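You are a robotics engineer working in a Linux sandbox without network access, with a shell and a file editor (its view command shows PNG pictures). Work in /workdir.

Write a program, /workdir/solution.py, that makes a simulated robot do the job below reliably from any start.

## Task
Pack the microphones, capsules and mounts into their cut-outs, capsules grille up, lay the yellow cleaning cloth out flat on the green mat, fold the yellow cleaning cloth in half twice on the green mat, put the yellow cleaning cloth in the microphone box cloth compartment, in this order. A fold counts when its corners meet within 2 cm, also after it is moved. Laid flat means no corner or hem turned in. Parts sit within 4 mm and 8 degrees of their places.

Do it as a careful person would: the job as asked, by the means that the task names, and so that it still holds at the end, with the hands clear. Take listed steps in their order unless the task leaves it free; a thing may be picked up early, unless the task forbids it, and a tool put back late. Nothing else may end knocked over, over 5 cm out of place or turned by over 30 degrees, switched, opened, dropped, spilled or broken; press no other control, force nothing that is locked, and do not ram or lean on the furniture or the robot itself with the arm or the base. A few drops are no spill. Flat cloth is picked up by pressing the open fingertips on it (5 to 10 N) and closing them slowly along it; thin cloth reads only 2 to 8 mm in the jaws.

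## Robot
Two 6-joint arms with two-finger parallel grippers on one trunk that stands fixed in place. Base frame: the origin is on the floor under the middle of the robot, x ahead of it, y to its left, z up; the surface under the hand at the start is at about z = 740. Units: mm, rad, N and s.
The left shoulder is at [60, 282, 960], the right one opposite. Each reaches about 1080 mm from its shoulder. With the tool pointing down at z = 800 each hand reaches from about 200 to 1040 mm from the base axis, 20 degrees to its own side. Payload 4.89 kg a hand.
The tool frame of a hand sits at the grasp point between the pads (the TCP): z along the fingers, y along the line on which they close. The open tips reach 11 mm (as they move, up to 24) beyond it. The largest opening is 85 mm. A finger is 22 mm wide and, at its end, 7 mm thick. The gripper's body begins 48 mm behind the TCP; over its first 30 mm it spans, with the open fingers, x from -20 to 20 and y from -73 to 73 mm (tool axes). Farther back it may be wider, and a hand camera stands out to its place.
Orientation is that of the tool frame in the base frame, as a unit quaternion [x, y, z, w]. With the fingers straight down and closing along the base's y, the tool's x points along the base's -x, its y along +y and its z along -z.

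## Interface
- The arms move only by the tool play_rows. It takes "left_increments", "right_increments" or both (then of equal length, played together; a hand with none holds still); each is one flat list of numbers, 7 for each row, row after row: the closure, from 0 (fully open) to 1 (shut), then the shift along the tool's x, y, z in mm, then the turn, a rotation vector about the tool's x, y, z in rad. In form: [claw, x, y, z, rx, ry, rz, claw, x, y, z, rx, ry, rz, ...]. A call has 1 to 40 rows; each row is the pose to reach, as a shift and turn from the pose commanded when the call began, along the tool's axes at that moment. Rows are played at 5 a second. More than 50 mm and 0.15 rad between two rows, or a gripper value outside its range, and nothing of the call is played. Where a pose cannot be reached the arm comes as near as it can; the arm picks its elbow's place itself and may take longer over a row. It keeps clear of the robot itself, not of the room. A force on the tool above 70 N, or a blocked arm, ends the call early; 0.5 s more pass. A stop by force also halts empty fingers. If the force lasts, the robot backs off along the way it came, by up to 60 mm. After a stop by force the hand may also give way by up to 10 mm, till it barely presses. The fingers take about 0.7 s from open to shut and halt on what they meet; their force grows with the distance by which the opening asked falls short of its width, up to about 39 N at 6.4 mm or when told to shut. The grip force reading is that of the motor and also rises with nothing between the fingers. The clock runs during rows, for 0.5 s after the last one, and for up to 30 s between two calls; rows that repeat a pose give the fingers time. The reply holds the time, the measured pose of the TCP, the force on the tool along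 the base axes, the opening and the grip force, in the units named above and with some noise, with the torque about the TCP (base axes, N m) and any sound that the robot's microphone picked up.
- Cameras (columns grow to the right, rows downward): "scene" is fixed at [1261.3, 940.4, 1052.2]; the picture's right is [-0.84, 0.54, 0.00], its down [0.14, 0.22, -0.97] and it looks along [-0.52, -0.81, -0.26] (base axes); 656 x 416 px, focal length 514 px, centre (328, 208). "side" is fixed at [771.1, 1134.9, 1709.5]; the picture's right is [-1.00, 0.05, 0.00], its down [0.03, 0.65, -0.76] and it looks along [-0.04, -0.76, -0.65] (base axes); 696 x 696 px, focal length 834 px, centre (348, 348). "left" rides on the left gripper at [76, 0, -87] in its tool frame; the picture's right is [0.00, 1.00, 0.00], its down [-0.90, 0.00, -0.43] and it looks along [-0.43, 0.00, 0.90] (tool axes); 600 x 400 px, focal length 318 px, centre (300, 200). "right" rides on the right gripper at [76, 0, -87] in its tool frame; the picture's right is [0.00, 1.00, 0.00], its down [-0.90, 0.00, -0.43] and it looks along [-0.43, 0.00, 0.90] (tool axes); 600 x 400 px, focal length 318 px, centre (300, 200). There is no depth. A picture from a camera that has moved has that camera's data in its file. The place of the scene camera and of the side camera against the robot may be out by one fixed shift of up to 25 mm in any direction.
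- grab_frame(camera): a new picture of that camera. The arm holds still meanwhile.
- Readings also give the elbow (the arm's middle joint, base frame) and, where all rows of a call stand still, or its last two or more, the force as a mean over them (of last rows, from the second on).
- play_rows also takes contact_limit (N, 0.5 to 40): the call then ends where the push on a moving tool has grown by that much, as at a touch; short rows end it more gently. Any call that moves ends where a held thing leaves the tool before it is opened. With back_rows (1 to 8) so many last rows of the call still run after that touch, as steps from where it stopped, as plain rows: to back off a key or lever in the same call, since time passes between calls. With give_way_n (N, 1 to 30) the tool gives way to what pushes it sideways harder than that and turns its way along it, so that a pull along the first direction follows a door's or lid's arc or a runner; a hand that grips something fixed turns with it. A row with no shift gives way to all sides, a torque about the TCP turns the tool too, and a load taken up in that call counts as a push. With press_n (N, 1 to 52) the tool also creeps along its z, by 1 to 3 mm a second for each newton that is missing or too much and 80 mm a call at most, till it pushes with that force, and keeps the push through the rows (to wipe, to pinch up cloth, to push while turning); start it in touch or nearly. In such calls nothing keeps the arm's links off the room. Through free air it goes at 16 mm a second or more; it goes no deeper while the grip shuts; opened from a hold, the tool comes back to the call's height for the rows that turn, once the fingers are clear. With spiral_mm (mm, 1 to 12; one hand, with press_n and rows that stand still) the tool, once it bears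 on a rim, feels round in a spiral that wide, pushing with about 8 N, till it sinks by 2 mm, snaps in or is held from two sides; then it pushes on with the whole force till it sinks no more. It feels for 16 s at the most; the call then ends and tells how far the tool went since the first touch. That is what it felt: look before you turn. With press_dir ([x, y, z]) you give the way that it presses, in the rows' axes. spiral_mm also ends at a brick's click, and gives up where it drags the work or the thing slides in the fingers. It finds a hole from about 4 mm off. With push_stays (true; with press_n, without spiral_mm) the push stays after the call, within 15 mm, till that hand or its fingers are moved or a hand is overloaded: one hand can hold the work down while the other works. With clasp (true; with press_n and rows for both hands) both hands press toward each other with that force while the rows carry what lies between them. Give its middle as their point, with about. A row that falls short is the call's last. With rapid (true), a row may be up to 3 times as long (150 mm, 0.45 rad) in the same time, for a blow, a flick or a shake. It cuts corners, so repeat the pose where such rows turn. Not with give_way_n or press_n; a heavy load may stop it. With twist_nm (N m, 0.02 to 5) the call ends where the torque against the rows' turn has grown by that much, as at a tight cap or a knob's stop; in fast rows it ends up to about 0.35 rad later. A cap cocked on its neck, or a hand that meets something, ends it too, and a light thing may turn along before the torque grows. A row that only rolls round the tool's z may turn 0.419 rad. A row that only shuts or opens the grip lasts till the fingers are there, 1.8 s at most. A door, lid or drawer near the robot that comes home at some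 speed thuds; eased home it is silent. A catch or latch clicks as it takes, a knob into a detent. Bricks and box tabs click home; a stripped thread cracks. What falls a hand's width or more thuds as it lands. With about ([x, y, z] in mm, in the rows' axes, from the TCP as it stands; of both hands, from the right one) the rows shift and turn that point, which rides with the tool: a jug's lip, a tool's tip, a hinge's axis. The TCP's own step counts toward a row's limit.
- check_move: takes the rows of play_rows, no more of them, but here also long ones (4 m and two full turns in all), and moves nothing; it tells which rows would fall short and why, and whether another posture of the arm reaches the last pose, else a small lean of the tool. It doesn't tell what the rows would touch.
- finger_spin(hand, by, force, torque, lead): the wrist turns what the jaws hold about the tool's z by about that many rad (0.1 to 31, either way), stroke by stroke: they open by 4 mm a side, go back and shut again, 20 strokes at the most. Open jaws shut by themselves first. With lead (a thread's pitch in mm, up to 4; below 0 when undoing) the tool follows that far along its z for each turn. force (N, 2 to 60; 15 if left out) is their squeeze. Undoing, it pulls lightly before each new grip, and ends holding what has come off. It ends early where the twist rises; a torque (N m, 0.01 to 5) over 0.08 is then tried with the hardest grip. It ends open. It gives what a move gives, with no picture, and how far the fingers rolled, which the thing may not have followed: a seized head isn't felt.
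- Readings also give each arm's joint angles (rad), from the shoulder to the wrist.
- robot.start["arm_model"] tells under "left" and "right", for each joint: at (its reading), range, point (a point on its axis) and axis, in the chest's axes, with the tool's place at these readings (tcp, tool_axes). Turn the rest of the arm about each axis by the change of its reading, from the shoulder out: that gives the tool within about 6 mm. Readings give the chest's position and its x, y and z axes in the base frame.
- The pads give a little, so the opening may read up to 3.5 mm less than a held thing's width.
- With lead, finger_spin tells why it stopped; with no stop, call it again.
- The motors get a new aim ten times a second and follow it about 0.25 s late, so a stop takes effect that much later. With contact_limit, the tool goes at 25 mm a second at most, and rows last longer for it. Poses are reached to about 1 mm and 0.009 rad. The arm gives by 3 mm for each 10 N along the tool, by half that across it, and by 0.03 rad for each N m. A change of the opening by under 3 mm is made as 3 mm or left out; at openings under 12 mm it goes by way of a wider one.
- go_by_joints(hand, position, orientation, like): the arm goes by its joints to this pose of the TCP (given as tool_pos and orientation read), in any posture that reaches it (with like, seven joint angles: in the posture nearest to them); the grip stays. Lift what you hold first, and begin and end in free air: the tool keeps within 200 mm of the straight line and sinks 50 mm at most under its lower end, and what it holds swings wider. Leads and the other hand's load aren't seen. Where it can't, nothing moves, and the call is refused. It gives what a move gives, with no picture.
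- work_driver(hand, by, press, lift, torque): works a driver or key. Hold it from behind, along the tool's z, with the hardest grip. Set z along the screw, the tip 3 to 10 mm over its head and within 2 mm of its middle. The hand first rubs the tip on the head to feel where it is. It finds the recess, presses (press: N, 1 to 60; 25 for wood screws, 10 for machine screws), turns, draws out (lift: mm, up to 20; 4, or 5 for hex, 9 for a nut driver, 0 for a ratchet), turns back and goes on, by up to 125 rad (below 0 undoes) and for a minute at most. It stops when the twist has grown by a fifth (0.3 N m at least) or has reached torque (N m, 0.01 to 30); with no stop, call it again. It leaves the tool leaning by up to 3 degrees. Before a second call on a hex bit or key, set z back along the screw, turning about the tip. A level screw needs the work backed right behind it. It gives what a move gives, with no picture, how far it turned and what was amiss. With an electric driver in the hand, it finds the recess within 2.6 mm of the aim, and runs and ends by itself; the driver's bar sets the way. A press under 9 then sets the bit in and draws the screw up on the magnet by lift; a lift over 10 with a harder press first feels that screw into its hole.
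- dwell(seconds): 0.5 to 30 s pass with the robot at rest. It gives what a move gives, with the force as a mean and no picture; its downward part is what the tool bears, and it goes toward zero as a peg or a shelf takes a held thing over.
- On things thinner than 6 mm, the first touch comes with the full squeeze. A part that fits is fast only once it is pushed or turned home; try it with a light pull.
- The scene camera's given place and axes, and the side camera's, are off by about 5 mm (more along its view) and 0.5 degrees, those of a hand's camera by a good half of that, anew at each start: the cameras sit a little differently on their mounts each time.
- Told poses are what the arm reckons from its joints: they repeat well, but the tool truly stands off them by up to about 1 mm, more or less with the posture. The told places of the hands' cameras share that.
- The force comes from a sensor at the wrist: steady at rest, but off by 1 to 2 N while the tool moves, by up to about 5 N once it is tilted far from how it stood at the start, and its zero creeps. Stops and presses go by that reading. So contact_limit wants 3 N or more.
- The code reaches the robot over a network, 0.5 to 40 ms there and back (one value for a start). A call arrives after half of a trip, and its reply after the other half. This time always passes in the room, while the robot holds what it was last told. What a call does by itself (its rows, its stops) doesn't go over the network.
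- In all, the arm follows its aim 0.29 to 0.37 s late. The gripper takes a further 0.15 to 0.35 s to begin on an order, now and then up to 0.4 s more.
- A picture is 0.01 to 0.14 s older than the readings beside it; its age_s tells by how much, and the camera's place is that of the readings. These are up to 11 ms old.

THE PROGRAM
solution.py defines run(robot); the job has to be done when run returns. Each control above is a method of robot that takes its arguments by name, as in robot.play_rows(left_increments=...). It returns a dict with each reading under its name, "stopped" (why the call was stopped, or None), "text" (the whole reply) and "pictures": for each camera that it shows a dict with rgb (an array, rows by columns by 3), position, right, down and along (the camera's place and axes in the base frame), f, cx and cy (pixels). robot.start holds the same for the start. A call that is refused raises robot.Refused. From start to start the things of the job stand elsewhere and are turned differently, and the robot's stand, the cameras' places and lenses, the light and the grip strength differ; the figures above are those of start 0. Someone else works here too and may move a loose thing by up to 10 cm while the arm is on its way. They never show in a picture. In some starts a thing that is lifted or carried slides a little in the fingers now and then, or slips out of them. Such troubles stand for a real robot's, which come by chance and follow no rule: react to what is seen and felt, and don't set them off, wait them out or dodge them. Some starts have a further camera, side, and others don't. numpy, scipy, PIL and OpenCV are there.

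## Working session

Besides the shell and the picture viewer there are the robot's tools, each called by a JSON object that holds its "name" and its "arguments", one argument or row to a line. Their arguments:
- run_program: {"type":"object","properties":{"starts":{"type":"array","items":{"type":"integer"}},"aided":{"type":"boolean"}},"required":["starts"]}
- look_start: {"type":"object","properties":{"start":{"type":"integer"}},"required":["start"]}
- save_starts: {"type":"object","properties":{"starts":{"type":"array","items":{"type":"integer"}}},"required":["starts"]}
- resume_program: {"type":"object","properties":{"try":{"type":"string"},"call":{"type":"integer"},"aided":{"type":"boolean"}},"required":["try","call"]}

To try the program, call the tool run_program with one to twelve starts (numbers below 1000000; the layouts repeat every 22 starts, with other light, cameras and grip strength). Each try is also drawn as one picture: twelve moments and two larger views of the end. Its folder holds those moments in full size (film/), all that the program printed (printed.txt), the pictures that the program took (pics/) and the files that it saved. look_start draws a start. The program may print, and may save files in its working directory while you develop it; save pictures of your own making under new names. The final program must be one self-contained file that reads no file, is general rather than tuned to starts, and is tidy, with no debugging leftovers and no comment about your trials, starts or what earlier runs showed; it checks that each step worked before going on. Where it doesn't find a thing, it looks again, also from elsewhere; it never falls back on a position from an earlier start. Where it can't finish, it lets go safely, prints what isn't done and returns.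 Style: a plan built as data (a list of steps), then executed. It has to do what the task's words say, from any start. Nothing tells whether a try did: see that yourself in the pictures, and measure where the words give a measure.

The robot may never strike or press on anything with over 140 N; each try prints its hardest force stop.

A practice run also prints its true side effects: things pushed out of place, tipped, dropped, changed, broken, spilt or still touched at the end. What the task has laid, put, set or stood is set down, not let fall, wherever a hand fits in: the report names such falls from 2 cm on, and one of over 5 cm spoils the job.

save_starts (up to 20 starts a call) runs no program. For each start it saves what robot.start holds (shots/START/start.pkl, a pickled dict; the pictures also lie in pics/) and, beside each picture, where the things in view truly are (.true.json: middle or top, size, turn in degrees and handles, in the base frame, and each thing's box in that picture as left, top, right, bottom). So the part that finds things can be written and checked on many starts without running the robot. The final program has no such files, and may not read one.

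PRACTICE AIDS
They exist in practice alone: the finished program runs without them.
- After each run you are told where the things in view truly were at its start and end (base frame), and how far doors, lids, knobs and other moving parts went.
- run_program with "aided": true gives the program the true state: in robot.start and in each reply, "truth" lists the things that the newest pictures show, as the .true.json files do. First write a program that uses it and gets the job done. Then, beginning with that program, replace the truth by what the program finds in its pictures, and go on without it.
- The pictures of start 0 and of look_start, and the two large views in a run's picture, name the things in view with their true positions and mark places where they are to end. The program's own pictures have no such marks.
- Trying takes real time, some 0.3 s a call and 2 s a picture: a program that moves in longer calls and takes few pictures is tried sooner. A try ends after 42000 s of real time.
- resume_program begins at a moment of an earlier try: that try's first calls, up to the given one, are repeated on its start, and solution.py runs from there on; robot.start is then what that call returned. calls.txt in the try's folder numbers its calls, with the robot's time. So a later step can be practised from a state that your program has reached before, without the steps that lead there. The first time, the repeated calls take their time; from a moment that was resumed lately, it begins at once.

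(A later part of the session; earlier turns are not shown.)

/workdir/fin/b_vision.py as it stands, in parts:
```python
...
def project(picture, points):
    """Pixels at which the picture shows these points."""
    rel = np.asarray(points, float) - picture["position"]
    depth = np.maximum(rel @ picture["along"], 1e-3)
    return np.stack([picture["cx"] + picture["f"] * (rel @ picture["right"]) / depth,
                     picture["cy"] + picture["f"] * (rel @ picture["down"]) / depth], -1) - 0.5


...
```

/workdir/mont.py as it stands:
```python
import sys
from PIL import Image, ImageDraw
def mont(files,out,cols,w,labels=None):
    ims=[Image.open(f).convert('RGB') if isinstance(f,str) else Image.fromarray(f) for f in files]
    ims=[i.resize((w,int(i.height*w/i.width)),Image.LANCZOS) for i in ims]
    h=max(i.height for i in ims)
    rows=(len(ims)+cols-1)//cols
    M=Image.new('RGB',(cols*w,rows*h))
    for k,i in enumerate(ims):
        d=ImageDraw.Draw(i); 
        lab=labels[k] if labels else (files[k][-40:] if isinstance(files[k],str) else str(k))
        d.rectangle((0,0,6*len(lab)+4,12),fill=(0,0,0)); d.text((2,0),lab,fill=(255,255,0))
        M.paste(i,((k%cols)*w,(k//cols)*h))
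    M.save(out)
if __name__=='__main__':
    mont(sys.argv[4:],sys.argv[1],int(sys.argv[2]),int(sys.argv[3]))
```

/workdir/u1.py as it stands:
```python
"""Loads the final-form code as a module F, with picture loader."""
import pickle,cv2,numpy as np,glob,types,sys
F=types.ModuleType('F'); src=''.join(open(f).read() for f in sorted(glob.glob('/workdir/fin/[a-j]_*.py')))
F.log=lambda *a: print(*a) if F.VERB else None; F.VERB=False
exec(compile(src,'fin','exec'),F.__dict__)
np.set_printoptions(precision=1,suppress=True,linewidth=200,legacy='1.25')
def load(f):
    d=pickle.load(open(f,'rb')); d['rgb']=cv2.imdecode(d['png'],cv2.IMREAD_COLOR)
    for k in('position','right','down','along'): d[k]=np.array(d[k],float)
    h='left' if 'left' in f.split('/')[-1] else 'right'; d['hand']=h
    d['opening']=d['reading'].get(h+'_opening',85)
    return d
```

```bash
cd /workdir && cat fin/c_kit.py
```

```text
# ---------------------------------------------------------------- the box and its parts

FLOOR, FOAM, RIM = 8.0, 18.0, 28.0            # heights over the table
BOX_HALF, INNER_HALF = (125.0, 170.0), (119.0, 164.0)
DIVIDER, COMPARTMENT = -40.5, 63.0            # along the box's y
COMPARTMENT_HALF = (119.0, 101.0)
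CUT_OUTS = {                                  # x, y, and the yaw of the part's long side
    "microphone": [(-45.4, -78.5, 0.0), (-45.4, -128.5, 0.0)],
    "capsule": [(45.8, -78.5, 0.0), (45.8, -128.5, 0.0)],
    "mount": [(90.8, -73.5, np.pi / 2), (90.8, -133.5, np.pi / 2)],
}
SIZES = {"microphone": (120.0, 20.0, 20.0), "capsule": (21.0, 21.0, 28.0), "mount": (32.0, 20.0, 33.0)}
GROOVES = (1.0, 4.5, 8.5)                     # from a capsule's middle toward its grille


def compartment_of(box):
    return np.r_[placed(box, [0, COMPARTMENT, 0])[:2], box[2]]


def cut_out(box, kind, index):
    x, y, yaw = CUT_OUTS[kind][index]
    return np.r_[placed(box, [x, y, 0])[:2], box[2] + yaw]


def box_outline(filled):
    """The edges of the box's two halves, and of the cut-outs but for the filled ones."""
    points = rectangle((0, -103.4), (118.5, 60.1), 18, 12, (RIM, FOAM), "warm")
    points += rectangle((0, 62.8), (118.5, 100.8), 18, 12, (RIM, FLOOR), "warm")
    for kind, index in itertools.product(CUT_OUTS, (0, 1)):
        middle, half = CUT_OUTS[kind][index][:2], {"microphone": (61.0, 11.1), "mount": (10.4, 16.5)}.get(kind)
        if (kind, index) not in filled:
            points += rectangle(middle, half, 3, 8, (FOAM, FOAM), "red") if half else circle(middle, 10.8, (FOAM, FOAM), "red")
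    return np.array(points)


def find_box(picture, around, half):
    """Rough pose of the box from the colours of its compartment, foam and divider, or None."""
    def pattern(x, y):
        inner = (abs(x) < INNER_HALF[0]) & (abs(y) < INNER_HALF[1])
        rim = (abs(x) < BOX_HALF[0] + 12) & (abs(y) < BOX_HALF[1] + 12) & ~inner
        return [(inner & (y > DIVIDER)) - 2.0 * rim, (inner & (y < DIVIDER)) - 2.0 * rim, 3.0 * (inner & (abs(y - DIVIDER) < 4))]

    return match(picture, around, half, FOAM, ("blue yellow", "grey", "wood"), pattern, 0.4)


Part = namedtuple("Part", "kind pose level size stands")        # the yaw of one that has fallen points to its top


def top_outline(kind, level):
    """The edges of a part's top that show on any ground: grille, stud, or the two ends."""
    top = (level + SIZES[kind][2],) * 2
    if kind == "capsule":
        return np.array(circle((0, 0), 8.6, top, "red"))
    if kind == "mount":
        return np.array(circle((0, 0), 4.8, top, "less red"))
    return np.array(side((59.5, -3), (59.5, 3), 6, top, "less red") + side((-59.5, 3), (-59.5, -3), 6, top, "less red"))


def level_at(box, point):
    """Height over the table of what a part stands on at this point."""
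    x, y, _ = within(box, point)
    if abs(x) > BOX_HALF[0] or abs(y) > BOX_HALF[1]:
        return 0.0
    sunk = any(np.hypot(x - cut[0], y - cut[1]) < 6 for cuts in CUT_OUTS.values() for cut in cuts)
    return FLOOR if sunk or y > DIVIDER else FOAM


def peaks(score, least, apart):
    """The cells of the highest peaks, so far apart."""
    tops, cells = np.float32(score * (score == ndimage.maximum_filter(score, apart))), []
    while tops.max() > least and len(cells) < 8:
        cells.append(cv2.minMaxLoc(tops)[3])
        cv2.circle(tops, cells[-1], apart, 0.0, -1)
    return cells


def large(mask, least):
    return np.any([0 * mask] + blobs(mask, least), axis=0)


def rings(light):
    """For each cell, how clearly the bright ring of a capsule shows round it."""
    x, y = np.meshgrid(*[np.arange(-14, 15)] * 2)
    radius, sector = np.hypot(x, y), np.floor(np.arctan2(y, x) * 4 / np.pi) % 8
    steps = []
    for index in range(8):
        bands = [(sector == index) & (abs(radius - middle) < 0.9) for middle in (9.6, 5.5, 13.0)]
        ring, inside, outside = (cv2.filter2D(light, -1, (band / band.sum()).astype(np.float32)) for band in bands)
        steps.append(ring - np.maximum(inside, outside))
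    return np.sort(steps, axis=0)[1:4].mean(0)


def bars(metal):
    """Cells and directions at which the metal has the shape of a microphone."""
    grid, yaws, scores = np.dstack(np.meshgrid(*[np.arange(-33, 34) * 2.0] * 2)), np.arange(36) * np.pi / 36, []
    for yaw in yaws:
        x, y = np.moveaxis(abs(grid @ turn(UP * yaw)[:2, :2]), 2, 0)
        body, beside = (x < 60) & (y < 7), (x < 60) & (abs(y - 14) < 2)
        scores.append(cv2.filter2D(np.float32(metal[::2, ::2]), -1, np.float32(body / body.sum() - 0.5 * beside / beside.sum())))
    cells = np.argwhere(metal)[:, ::-1]
    for peak in peaks(np.max(scores, axis=0), 0.6, 8):
        local = (cells - np.multiply(peak, 2)) @ turn(UP * yaws[np.argmax([score[peak[::-1]] for score in scores])])[:2, :2]
        cell, size, degrees = cv2.minAreaRect(np.float32(cells[(abs(local) < (68, 14)).all(1)]))
        yield cell, np.radians(degrees + 90 * (size[1] > size[0]))


def studs(chart, light, compartment):
    """Cells at which the stud of a mount shows: a bright spot on dark ground that is brass, or gleams in the compartment."""
    brass = ndimage.binary_opening(chart.shows("brass") & (light > 1.2), np.ones((2, 2)))
    gleam = (chart.hue[..., 0] - chart.hue[..., 2] < 0.15) & (light > 1.4) & (compartment | ndimage.binary_dilation(brass, iterations=7))
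    glow = ndimage.gaussian_filter(np.minimum(light, 2.2) * (brass | gleam) + 1.5 * brass, 3.0)
    return peaks(glow * (ndimage.uniform_filter(np.float32(chart.seen & (light < 1.25)), 25) > 0.5), 0.8, 21)


def mount_pose(picture, middle, level, on_blue):
    """The pose round this stud at which the base's edges and the bright ends of the cross-bolt show best."""
    base = np.array(rectangle((0, 0), (15.8, 9.8), 2, 3, (level + 0.5, level + 13.5), "cool" if on_blue else "blue"))
    red = cv2.blur(picture["rgb"][..., 0].astype(np.float32), (5, 5))
    poses, edges, bolts = [np.r_[middle[:2], yaw] for yaw in np.arange(24) * np.pi / 24], [], []
    for pose in poses:
        points, pixels, _, _ = find_edges(picture, base, pose, 3)
        edges.append((np.linalg.norm(project(picture, placed(pose, points)) - pixels, axis=1) < 1.5).sum())
        bolts.append(sample(red, project(picture, placed(pose, [[[0, -8, level + 23], [0, 8, level + 23]]]))).min())
    pose = poses[np.argmax(np.array(edges) + (4.0 if on_blue else 30.0) * np.array(bolts) / max(max(bolts), 1.0))]
    return fit_outline([picture], np.r_[top_outline("mount", level), base], pose, (3, 2))[0] if on_blue else pose


def find_parts(picture, box, packed):
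    """The packed parts and those that the picture shows in or beside the box; metal that is nothing else is a fallen capsule."""
    chart = Chart(picture, box, 290.0, FLOOR + 24.0, 1.0)
    local = within(box, chart.points)
    inner = chart.seen & (abs(local[..., :2]) < INNER_HALF).all(2)
    if inner.sum() < 1000:
        return []
    grey, foam = abs(chart.hue[..., 0] - chart.hue[..., 2] - 0.04) < 0.1, inner & (local[..., 1] < DIVIDER)
    light = np.float32(chart.rgb[..., 0] / np.median(chart.rgb[..., :2][inner]) * chart.seen)
    if (foam & grey).any():
        light[foam] /= max(np.median(light[foam & grey]), 1.0)
    metal = ndimage.binary_opening(ndimage.binary_closing(grey & (light > 1.3), np.ones((4, 4))), np.ones((4, 4)))
    metal &= inner | ~large(metal & ~inner, 3500)
    parts = [Part(kind, cut_out(box, kind, index), FLOOR, SIZES[kind], True) for kind, index in packed]
    disc = np.hypot(*np.mgrid[-6:7, -6:7]) < 6.5

    def guesses():
        yield from (("microphone", cell, box[2] + yaw, True) for cell, yaw in bars(metal))
        yield from (("capsule", cell, 0.0, True) for cell in peaks(rings(light) * np.where(inner, 2.5, 1.0), 0.3, 11))
        rest = np.all([metal, inner] + [gap_to(part, chart.points) > 4 for part in parts], axis=0)
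        for blob in blobs(ndimage.binary_opening(rest, disc), 200):
            yield "capsule", np.argwhere(blob).mean(0)[::-1], 0.0, False
        apart = ~ndimage.binary_dilation(large(ndimage.binary_opening(metal, disc), 500), iterations=4)
        yield from (("mount", cell, 0.0, True) for cell in studs(chart, light * apart, inner & (local[..., 1] > DIVIDER + 8)))

    for kind, cell, yaw, stands in guesses():
        pixel, height = project(picture, chart.point(cell)), SIZES[kind][2] if stands and kind != "microphone" else 15.0
        level = level_at(box, on_level(picture, pixel, TABLE + FLOOR + height))
        middle = on_level(picture, pixel, TABLE + level + height)
        if any(gap_to(part, middle) < 5 for part in parts):
            continue
        pose, share, _ = fit_outline([picture], top_outline(kind, level), np.r_[middle[:2], yaw], (5, 3, 2))
        if kind == "microphone":
            pose = np.r_[(middle + (share > 0.45) * heading(yaw) * (heading(yaw) @ at(pose - middle, 0)))[:2], yaw]
        elif kind == "mount":
            pose = mount_pose(picture, pose if share > 0.3 else middle, level, level == FLOOR and within(box, middle)[1] > DIVIDER)
        elif not stands:
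            pose = np.r_[middle[:2], yaw]
        least = 0.8 if kind == "capsule" and stands else 0.45 if level == 0.0 else 0.0
        if share >= least:
            parts.append(Part(kind, pose, level, SIZES[kind], stands))
    return parts


def examine_capsule(picture, part):
    """How a fallen capsule lies: its grooves are toward the grille, and without any in sight it stands on its grille."""
    middle, level = part.pose, part.level
    chart = Chart(picture, np.r_[middle[:2], 0.0], 30.0, level + 17.0, 0.5)
    light = chart.rgb[..., 0] / np.percentile(chart.rgb[50:71, 50:71, 0], 60)
    lines, metal = cv2.morphologyEx(light, cv2.MORPH_BLACKHAT, np.ones((7, 7))), np.clip(2 * light - 0.6, 0, 1)
    grid, fits = np.dstack(np.meshgrid(*[np.arange(-40, 41) * chart.scale] * 2)), []
    for yaw in np.radians(np.arange(0, 360, 5)):
        x, y = np.moveaxis(grid @ turn(UP * yaw)[:2, :2], 2, 0)
        beyond = np.maximum(abs(x) - 14, abs(y) - 10.5)
        grooves = (abs(x[..., None] - GROOVES).min(2) < 0.7) & (abs(y) < 7)
        ruled, shaped = (cv2.matchTemplate(np.float32(image), np.float32(more / more.sum() - less / less.sum()), cv2.TM_CCORR) for image, more, less in (
            (lines, grooves, (beyond < -3) & ~grooves), (metal, beyond < 0, abs(beyond - 2) < 2)))
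        _, top, _, cell = cv2.minMaxLoc(2 * ruled + shaped)
        fits.append((top, ruled[cell[::-1]], *chart.point(np.add(cell, 40))[:2], yaw))
    _, ruled, *pose = max(fits)
    log("capsule?", np.round(max(fits)[:2], 2).tolist())
    if ruled > 0.06:
        pose[:2] = on_level(picture, project(picture, at(pose, TABLE + chart.height)), TABLE + level + 14)[:2]
        return Part("capsule", np.array(pose), level, (28.0, 21.0, 21.0), False)
    bottom = np.array(circle((0, 0), 10.2, (level + 28.0,) * 2, "less red"))
    return Part("capsule", fit_outline([picture], bottom, np.r_[middle[:2], 0.0])[0], level, SIZES["capsule"], False)


def examine_mount(picture, part):
    """Whether a mount stands or how it lies, by the attitude about its stud in which its dark base shows best."""
    chart = Chart(picture, part.pose, 18.0, part.level + SIZES["mount"][2], 0.5)
    brass = chart.shows("brass") & (chart.rgb[..., 0] > np.percentile(chart.rgb[..., 0], 80))
    brass = blobs(ndimage.binary_closing(brass, np.ones((5, 5))), 50)
    pixel = project(picture, chart.points[brass[0]].mean(0) if brass else chart.points.mean((0, 1)))
    corners, shifts = (np.array(list(itertools.product(*each)), float) for each in (((-16, 16), (-10, 10), (-30.5, -17)), [(-2, 0, 2)] * 2))
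    blue, fits = cv2.blur(picture["rgb"][..., 2].astype(np.float32), (2, 2)) + 1, []
    for tilt, roll, yaw in itertools.product((0.0, 0.5, np.pi / 2, 2.05), (0.0, np.pi / 2), np.radians(np.arange(0, 360, 7.5))):
        offsets = corners @ (turn(UP * yaw) @ turn([0, tilt, 0]) @ turn(UP * roll)).T
        stud = on_level(picture, pixel, TABLE + part.level - offsets[:, 2].min())
        hull = cv2.convexHull(np.float32(project(picture, stud + offsets)))[:, 0]
        sides = np.roll(hull, -1, 0) - hull
        lengths, rim = np.linalg.norm(sides, axis=1), hull + np.linspace(0.1, 0.9, 6)[:, None, None] * sides
        inside, outside = (sample(blue, shifts[:, None] + (rim + out * sides[:, ::-1] * [1, -1] / lengths[:, None]).reshape(-1, 2))
                           for out in (-2.5, 2.5))
        darker = np.average(np.clip(1 - inside / outside, -0.1, 0.35), 1, np.tile(lengths, 6)).max()
        fits.append((darker + 0.03 * (tilt == 0), tilt, roll, yaw, *(stud + offsets.mean(0))[:2], *stud[:2]))
    _, tilt, roll, yaw, *points = max(fits)
    log("mount?", [round(max(f[0] for f in fits if f[1] == t), 2) for t in (0.0, 0.5, np.pi / 2, 2.05)], roll > 0)
    base, stud = np.reshape(points, (2, 2))
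    if tilt < 1:
        return part._replace(pose=np.r_[(base + stud) / 2, yaw + roll]) if tilt else part
    return Part("mount", np.r_[base + 9.5 * heading(yaw)[:2], yaw], part.level, (33.0, 32.0, 20.0) if roll else (33.0, 20.0, 32.0), False)


def clearance(points, pose, half):
    """Distance of the points from a rectangle, negative inside."""
    excess = abs(within(pose, points)[..., :2]) - half
    return np.linalg.norm(np.maximum(excess, 0), axis=-1) + np.minimum(excess.max(-1), 0)


def gap_to(part, points):
    return clearance(points, part.pose, np.divide(part.size[:2], 2))


def room_at_box(box, balls):
    """The least gap between these balls (x, y, z, radius) and the box's walls or its packed half."""
    points, foam = balls[:, :3], np.r_[placed(box, [0, -103, 0])[:2], box[2]]
    solids = [(abs(clearance(points, box, np.add(INNER_HALF, 3))) - 3, RIM), (clearance(points, foam, (119, 65)), FLOOR + SIZES["mount"][2])]
    return min((np.hypot(np.maximum(aside, 0), np.maximum(points[:, 2] - TABLE - top, 0)) - balls[:, 3]).min() for aside, top in solids)
```

```bash
cd /workdir && cat > w11.py <<'E'
from u1 import *
from mont import mont
ims=[];labs=[]
for k in (47,49,50,52,53,57,60,66,84,86,88):
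    p=load(glob.glob(f'runs/045_start2279/p{k:03d}_*.pkl')[0]); p['opening']=85
    T=[t for t in p['truth'] if 'mount' in t['name']]
    t=max(T,key=lambda t:t.get('top_z',0)+0*1) if 0 else T
    box=[x for x in p['truth'] if x['name']=='microphone box']
    print(k,[{a:b for a,b in x.items() if a in('name','middle','centre','top','size','turn','turn_deg','tilt_deg','top_z','up')} for x in T])
    if k==47: print(T)
    px=np.array([F.project(p,np.array(x.get('middle') or x.get('centre') or x.get('top'),float)) for x in T]); q=px[np.linalg.norm(px-[300,150],axis=1).argmin()].round().astype(int)
    im=cv2.getRectSubPix(p['rgb'],(120,120),tuple(map(float,q))); ims.append(cv2.resize(np.clip(im*1.8,0,255).astype(np.uint8),None,fx=3,fy=3,interpolation=cv2.INTER_CUBIC)); labs.append(str(k))
mont(ims,'v/a.jpg',6,360,labs)
E
python3 w11.py | cut -c1-700; awk '/STEP pack mount 2/{f=1} /STEP check/{f=0} f' runs/045_start2279/log.txt | grep -A7 "^grasp mount" | grep " t=" | cut -c1-170 | head -24
```

```text
47 [{'name': 'swivel mount', 'centre': [832.0, 29.0, 764.0], 'size': [20.0, 32.0, 33.0]}, {'name': 'swivel mount', 'centre': [633.0, 77.0, 758.0], 'size': [20.0, 32.0, 33.0]}]
[{'name': 'swivel mount', 'centre': [832.0, 29.0, 764.0], 'size': [20.0, 32.0, 33.0], 'yaw': 49.0, 'tilt': 0, 'foot_top_z': [748.0, 781.0]}, {'name': 'swivel mount', 'centre': [633.0, 77.0, 758.0], 'size': [20.0, 32.0, 33.0], 'yaw': 107.0, 'tilt': 90, 'foot_top_z': [748.0, 768.0]}]
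49 [{'name': 'swivel mount', 'centre': [832.0, 29.0, 764.0], 'size': [20.0, 32.0, 33.0]}, {'name': 'swivel mount', 'centre': [633.0, 77.0, 758.0], 'size': [20.0, 32.0, 33.0]}]
50 [{'name': 'swivel mount', 'centre': [832.0, 29.0, 764.0], 'size': [20.0, 32.0, 33.0]}, {'name': 'swivel mount', 'centre': [633.0, 77.0, 758.0], 'size': [20.0, 32.0, 33.0]}]
52 [{'name': 'swivel mount', 'centre': [832.0, 29.0, 764.0], 'size': [20.0, 32.0, 33.0]}, {'name': 'swivel mount', 'centre': [632.0, 69.0, 758.0], 'size': [20.0, 32.0, 33.0]}]
53 [{'name': 'swivel mount', 'centre': [832.0, 29.0, 764.0], 'size': [20.0, 32.0, 33.0]}, {'name': 'swivel mount', 'centre': [632.0, 69.0, 758.0], 'size': [20.0, 32.0, 33.0]}]
57 [{'name': 'swivel mount', 'centre': [832.0, 29.0, 764.0], 'size': [20.0, 32.0, 33.0]}, {'name': 'swivel mount', 'centre': [635.0, 57.0, 758.0], 'size': [20.0, 32.0, 33.0]}]
60 [{'name': 'swivel mount', 'centre': [832.0, 29.0, 764.0], 'size': [20.0, 32.0, 33.0]}, {'name': 'swivel mount', 'centre': [638.0, 67.0, 758.0], 'size': [20.0, 32.0, 33.0]}]
66 [{'name': 'swivel mount', 'centre': [832.0, 29.0, 764.0], 'size': [20.0, 32.0, 33.0]}, {'name': 'swivel mount', 'centre': [646.0, 95.0, 758.0], 'size': [20.0, 32.0, 33.0]}]
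84 [{'name': 'swivel mount', 'centre': [832.0, 29.0, 764.0], 'size': [20.0, 32.0, 33.0]}, {'name': 'swivel mount', 'centre': [627.0, 59.0, 758.0], 'size': [20.0, 32.0, 33.0]}]
86 [{'name': 'swivel mount', 'centre': [832.0, 29.0, 764.0], 'size': [20.0, 32.0, 33.0]}, {'name': 'swivel mount', 'centre': [560.0, 71.0, 764.0], 'size': [20.0, 32.0, 33.0]}]
88 [{'name': 'swivel mount', 'centre': [832.0, 29.0, 764.0], 'size': [20.0, 32.0, 33.0]}, {'name': 'swivel mount', 'centre': [560.0, 71.0, 764.0], 'size': [20.0, 32.0, 33.0]}]
  #188 t=319.7 n=5 l [629.3, 75.5, 816.5] F[-0.4, -0.9, 0.4] o27.9 g0.0
  #189 t=321.6 n=2 l [630.2, 75.5, 791.4] F[0.1, -1.3, 1.2] o27.9 g0.1 stopped in row 2 (left hand): the force on the tool changed by as much as was asked; the commanded 
  #190 t=323.1 n=1 l [630.2, 75.6, 791.7] F[-0.6, -0.8, 1.3] o0.0 g25.2
  #191 t=324.6 n=1 l [630.1, 75.6, 791.6] F[0.0, -1.0, 0.0] o27.9 g0.2
  #192 t=325.7 n=2 l [630.0, 75.4, 818.5] F[-0.4, -0.6, 0.3] o27.9 g0.0
  #193 t=328.7 n=12 l [634.6, 114.4, 1020.6] F[-0.5, -1.1, 0.8] o85.2 g0.1
  #199 t=337.4 n=5 l [629.2, 68.8, 816.4] F[-0.1, -1.1, 0.6] o27.6 g0.2
  #200 t=339.3 n=2 l [629.9, 69.1, 791.4] F[0.2, -0.9, 1.3] o27.6 g0.5 stopped in row 2 (left hand): the force on the tool changed by as much as was asked; the commanded 
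  #201 t=341.0 n=1 l [629.8, 69.2, 791.7] F[0.3, -0.9, 0.6] o0.0 g25.7
  #202 t=342.5 n=1 l [629.8, 69.1, 791.6] F[-0.2, -0.3, 0.3] o27.9 g0.0
  #203 t=343.6 n=2 l [629.8, 69.0, 818.9] F[-0.2, -0.9, 0.2] o27.9 g0.1
  #204 t=347.1 n=14 l [684.5, 65.2, 1060.7] F[-0.1, -0.6, 0.4] o85.2 g0.0
  #219 t=379.3 n=5 l [632.2, 56.1, 816.0] F[0.0, -0.3, 0.7] o27.6 g0.1
  #220 t=381.2 n=2 l [632.2, 56.3, 791.6] F[-0.5, -0.8, 1.4] o27.9 g0.2 stopped in row 2 (left hand): the force on the tool changed by as much as was asked; the commanded
  #221 t=382.5 n=1 l [632.2, 56.3, 791.9] F[-0.6, -0.6, 1.7] o0.0 g25.2
  #222 t=384.0 n=1 l [632.2, 56.3, 791.9] F[-0.3, -0.7, 0.7] o27.9 g0.0
  #223 t=385.1 n=2 l [632.0, 56.5, 818.5] F[-0.4, -0.5, 0.2] o27.9 g0.2
  #224 t=388.2 n=12 l [631.8, 112.1, 1060.5] F[-0.7, -0.8, 0.2] o84.9 g0.0
  #230 t=397.4 n=5 l [635.6, 63.4, 816.6] F[-0.3, -0.5, 0.6] o27.9 g0.1
  #231 t=399.3 n=2 l [636.1, 63.3, 791.7] F[0.1, -0.6, 0.8] o27.9 g0.9 stopped in row 2 (left hand): the force on the tool changed by as much as was asked; the commanded 
  #232 t=400.6 n=1 l [636.1, 63.3, 792.0] F[-0.2, -1.0, 0.1] o0.0 g23.6
  #233 t=402.3 n=1 l [636.1, 63.3, 792.0] F[-0.3, -0.9, -0.1] o27.9 g0.0
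  #234 t=403.4 n=2 l [635.5, 63.1, 818.1] F[-0.1, -0.7, 0.1] o27.9 g0.1
  #235 t=406.5 n=12 l [687.4, 68.8, 1019.6] F[-0.4, -0.4, 0.6] o85.2 g0.0
```

View /workdir/v/a.jpg

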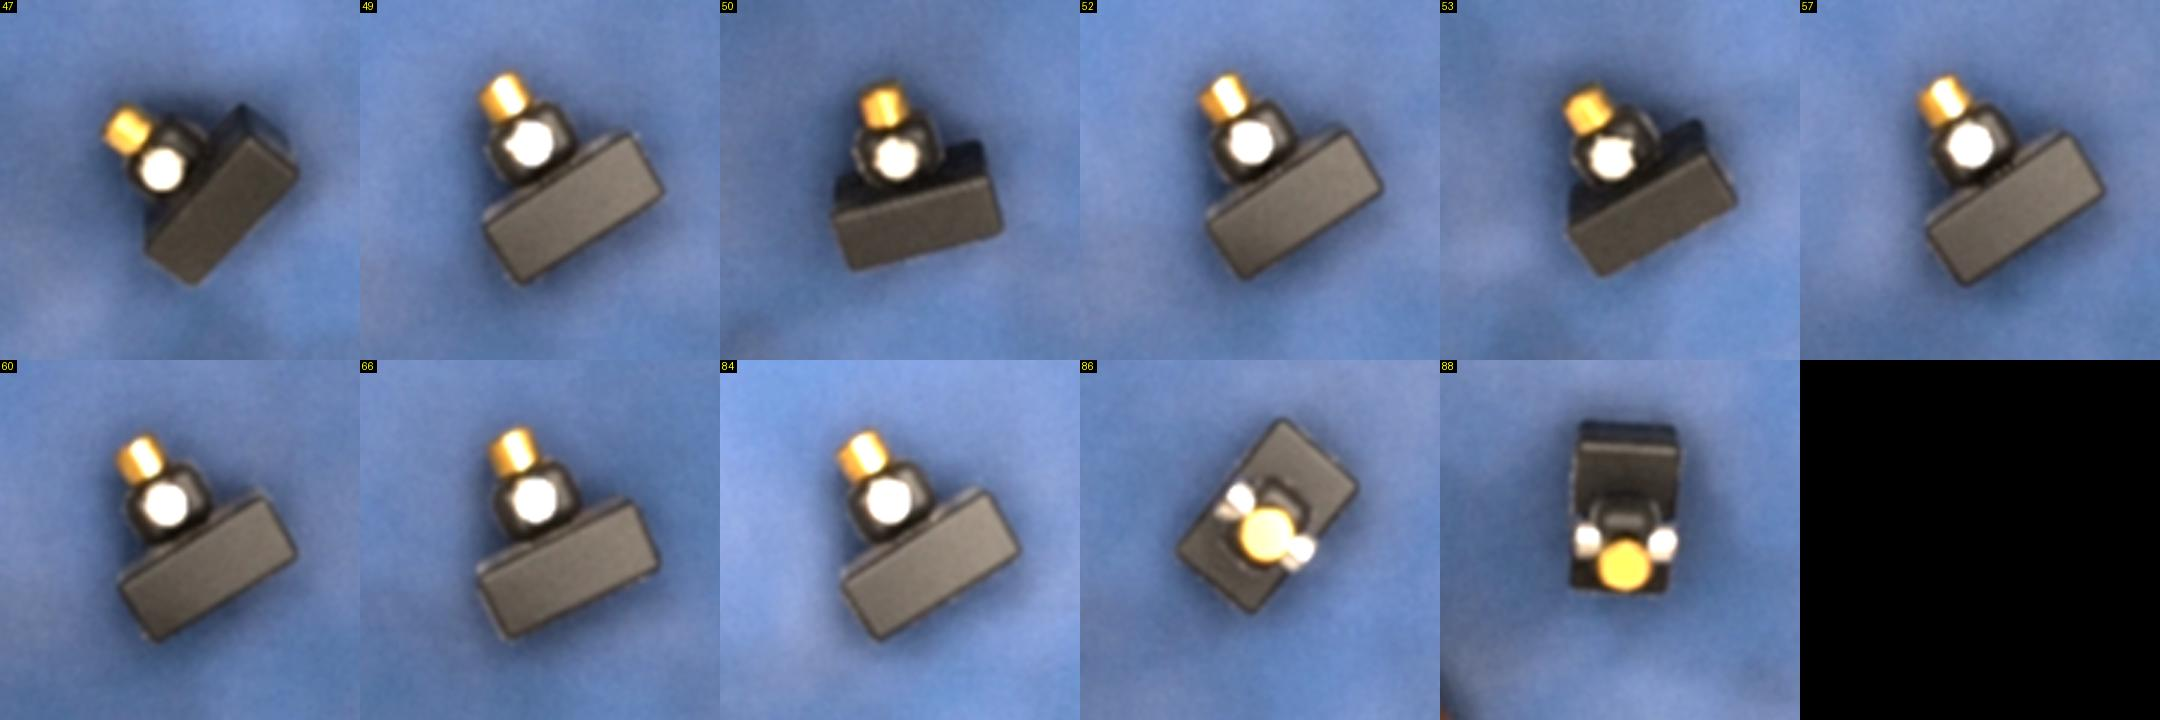

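```bash
cd /workdir && cat u24.py u26.py | cut -c1-260; grep -E "^(calib|box )" runs/045_start2279/log.txt | head -4
```

```text
"""u24.py RUN cols s:p,p  draws detections on box charts"""
from u22 import *
ims=[];labs=[]
for a in sys.argv[3:]:
  s,ks=a.split(':')
  for k in map(int,ks.split(',')):
    p,box=prep(glob.glob(f'runs/{sys.argv[1]}_start{s}/p{k:03d}_*.pkl')[0])
    F.VERB=True; print(s,k); parts=[examine(p,q) if abs(p['position'][2]-940)<2 and np.linalg.norm(q.pose[:2]-aim(p))<30 else q for q in F.find_parts(p,box,packed_of(p,box))]; F.VERB=False
    ch=F.Chart(p,box,180.,F.FLOOR+22,.8); im=np.clip(ch.rgb*1.3,0,255).astype(np.uint8)
    for q in parts:
        h=np.array(q.size[:2])/2; pts=F.placed(q.pose,[(h[0],-h[1],0),(h[0]+(0 if q.stands else 6),0,0),(h[0],h[1],0),(-h[0],h[1],0),(-h[0],-h[1],0)]); pts[:,2]=740+q.level+14
        pts=F.on_level(p,F.project(p,pts),740+30)
        cv2.polylines(im,[ch.cell(pts).round().astype(np.int32)],True,(0,255,0) if q.stands else (255,0,0),1)
    im=im[:,60:-60].copy(); cv2.putText(im,f'{s}:{k}',(2,14),0,.5,(255,255,0)); ims.append(im)
c=int(sys.argv[2]); ims+= [0*ims[0]]*(-len(ims)%c)
cv2.imwrite('v/a.jpg',np.vstack([np.hstack(ims[i:i+c]) for i in range(0,len(ims),c)])[...,::-1])
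import sys,re,glob
for s in sys.argv[2:]:
    out=[];pic=0
    for l in open(f'runs/{sys.argv[1]}_start{s}/log.txt'):
        l=l.strip(); m=re.search(r'pic p(\d+)',l)
        if m: pic=int(m[1])
        if l.startswith('STEP pack'): out.append('\n'+l[10:])
        elif l.startswith('TRUE'): out.append('\n  T'+re.sub(r'[\[\]() ]','',l[4:].replace('), (',';')))
        elif l.startswith('PART'):
            m=re.match(r'PART \w+ \[(.*?)\] (\S+) (\S+) \((.*?)\) (\w+) \[(.*?)\]',l); g=m[6].split(', ')
            out.append(f"p{pic} {[round(float(x)) for x in m[1].split()]} y{m[2]} L{m[3][:-2]} {'' if m[5]=='True' else 'F'+m[4].replace('.0','').replace(' ','')} l{g[2]} r{g[-1]}")
        elif l.startswith(('DROPPED','NUDGE','put back','FAILED','grasp','MEET','Trace')): out.append(l.split()[0][:4])
        elif l.startswith('seated?'): out.append('s'+l.split()[-2])
    print(s,' '.join(out))
box [668.9  51.8   0.8] 0.933649289099526
calib left [670.9  49.4] 48.53 0.96 [-1.7  1.7  2.8] [-0.18, 0.18, -0.06]
box miss 29.48816407237876 -4.954679216610379
box miss 0.9110224990890728 -0.16685245726710976
```

```bash
cd /workdir && cat u22.py | cut -c1-300; cat > w12.py <<'E'
from u22 import *
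import time
# all close looks at mounts in all runs
files=sorted(glob.glob('runs/04[0-5]*/p*_*.pkl')+glob.glob('runs/039*/p*_*.pkl'))
sel=[]
for f in files:
    d=pickle.load(open(f,'rb'))
    if abs(d['position'][2]-940)<2 and d.get('truth'): sel.append(f)
pickle.dump(sel,open('close.pkl','wb')); print(len(sel))
E
python3 w12.py
```

```text
"""evaluates find_parts on drop pictures; draws results"""
from u1 import *
from mont import mont
import re
from multiprocessing import Pool
KIND={'pencil microphone':'microphone','microphone capsule':'capsule'}
def prep(f):
    p=load(f); m=re.search(r'calib '+p['hand']+r' \[.*?\] \S+ \S+ \[(.*?)\] \[(.*?)\]',open(f.rsplit('/',1)[0]+'/log.txt').read())
    if m: p=F.remounted(p,np.r_[np.array(m[1].split(),float),np.radians(np.array(m[2].split(','),float))])
    b=[t for t in p['truth'] if t['name']=='microphone box'][0]; box=np.r_[b['centre'][:2],np.radians(b['yaw'])]
    box=max((F.fit_outline([p],F.box_outline(set()),box+[0,0,a],(6,3,2)) for a in(0,np.pi)),key=lambda r:r[1])[0]
    return p,box
def kind_of(t): return KIND.get(t['name'],'mount' if 'mount' in t['name'] else None)
def packed_of(p,box):
    return {(k,i) for t in p['truth'] if (k:=kind_of(t)) for i in (0,1) if np.linalg.norm(F.cut_out(box,k,i)[:2]-t['centre'][:2])<3 and t['centre'][2]<748+F.SIZES[k][2]/2+2 and t['tilt'] in (0,90) and (k!='mount' or t['tilt']==0) and np.linalg.norm(F.on_level(p,[300,200],768)[:2]-t['centre'][:2])>14
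def aim(p):
    return F.on_level(p,[300,124],760)[:2] if p['position'][2]>935 and abs(p['position'][2]-940)<2 else np.array(p['reading'][p['hand']+'_tool_pos'][:2])
def examine(p,q):
    return F.examine_mount(p,q) if q.kind=='mount' else q if q.stands else F.examine_capsule(p,q)
def one(f):
    p,box=prep(f); parts=F.find_parts(p,box,packed_of(p,box)); close=bool(p['position'][2]<970); exam=abs(p['position'][2]-940)<2
    if p['opening']<80: return 'x',0,[]
    pass; out=[]; used=set(); n=0
    parts=[examine(p,q) if exam and np.linalg.norm(q.pose[:2]-aim(p))<30 else q for q in parts]
    for t in p['truth']:
        k=KIND.get(t['name'],'mount' if 'mount' in t['name'] else None)
        if not k: continue
        c=np.array(t['centre'],float); tilt=t.get('tilt',0); up=k=='microphone' or tilt<35
        near=np.linalg.norm(c[:2]-aim(p))<15
        if close and not near: 
            used|={i for i,q in enumerate(parts) if np.linalg.norm(q.pose[:2]-c[:2])<25}; continue
        if not F.in_sight(p,F.project(p,c[None]+[0,0,10]),14).all(): used|={i for i,q in enumerate(parts) if np.linalg.norm(q.pose[:2]-c[:2])<25}; continue
        n+=1
        m=[(np.linalg.norm(q.pose[:2]-c[:2]),i) for i,q in enumerate(parts) if q.kind==k]
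        d,i=min(m,default=(99,0)); w=F.within(box,c).round().astype(int).tolist()
        if d>20: out.append(f'MISS {k[:3]} {w} t{tilt}')
        else:
            used.add(i); st=getattr(parts[i],'stands',True)
            if not exam and k=='mount' and not up: continue
            if st!=up or d>5: out.append(f'{"OK" if st==up else "WRONG"} {k[:3]} {w} t{tilt} d{d:.0f}')
    out+=[f'FALSE {q.kind[:3]} {F.within(box,F.at(q.pose,0))[:2].round().tolist()} {getattr(q,"stands","")}' for i,q in enumerate(parts) if i not in used and (not close or np.linalg.norm(q.pose[:2]-aim(p))<40)]
    return f[14:18]+':'+str(int(f[20:23]))+'ce'[int(exam)]*close,n,out
if __name__=='__main__':
    fs=[f for f in sorted(glob.glob(f'runs/{sys.argv[1]}_start*/p*.pkl')) if 8<=int(f.split("/p")[-1][:3])<=(int(sys.argv[2]) if len(sys.argv)>2 else 999)]
    import collections; C=collections.Counter(); seen=set()
    with Pool(2) as P:
        for name,n,out in P.imap(one,fs):
            C['n']+=n
            for o in out: C[o.split()[0]]+=1
            new=[o for o in out if (name[:4],name[-1]=='c',re.sub(r'(\d)\d\b',r'\1',o)[:24]) not in seen]; seen|={(name[:4],name[-1]=='c',re.sub(r'(\d)\d\b',r'\1',o)[:24]) for o in out}
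            if new: print(name,'; '.join(new))
    print(C)
252
```

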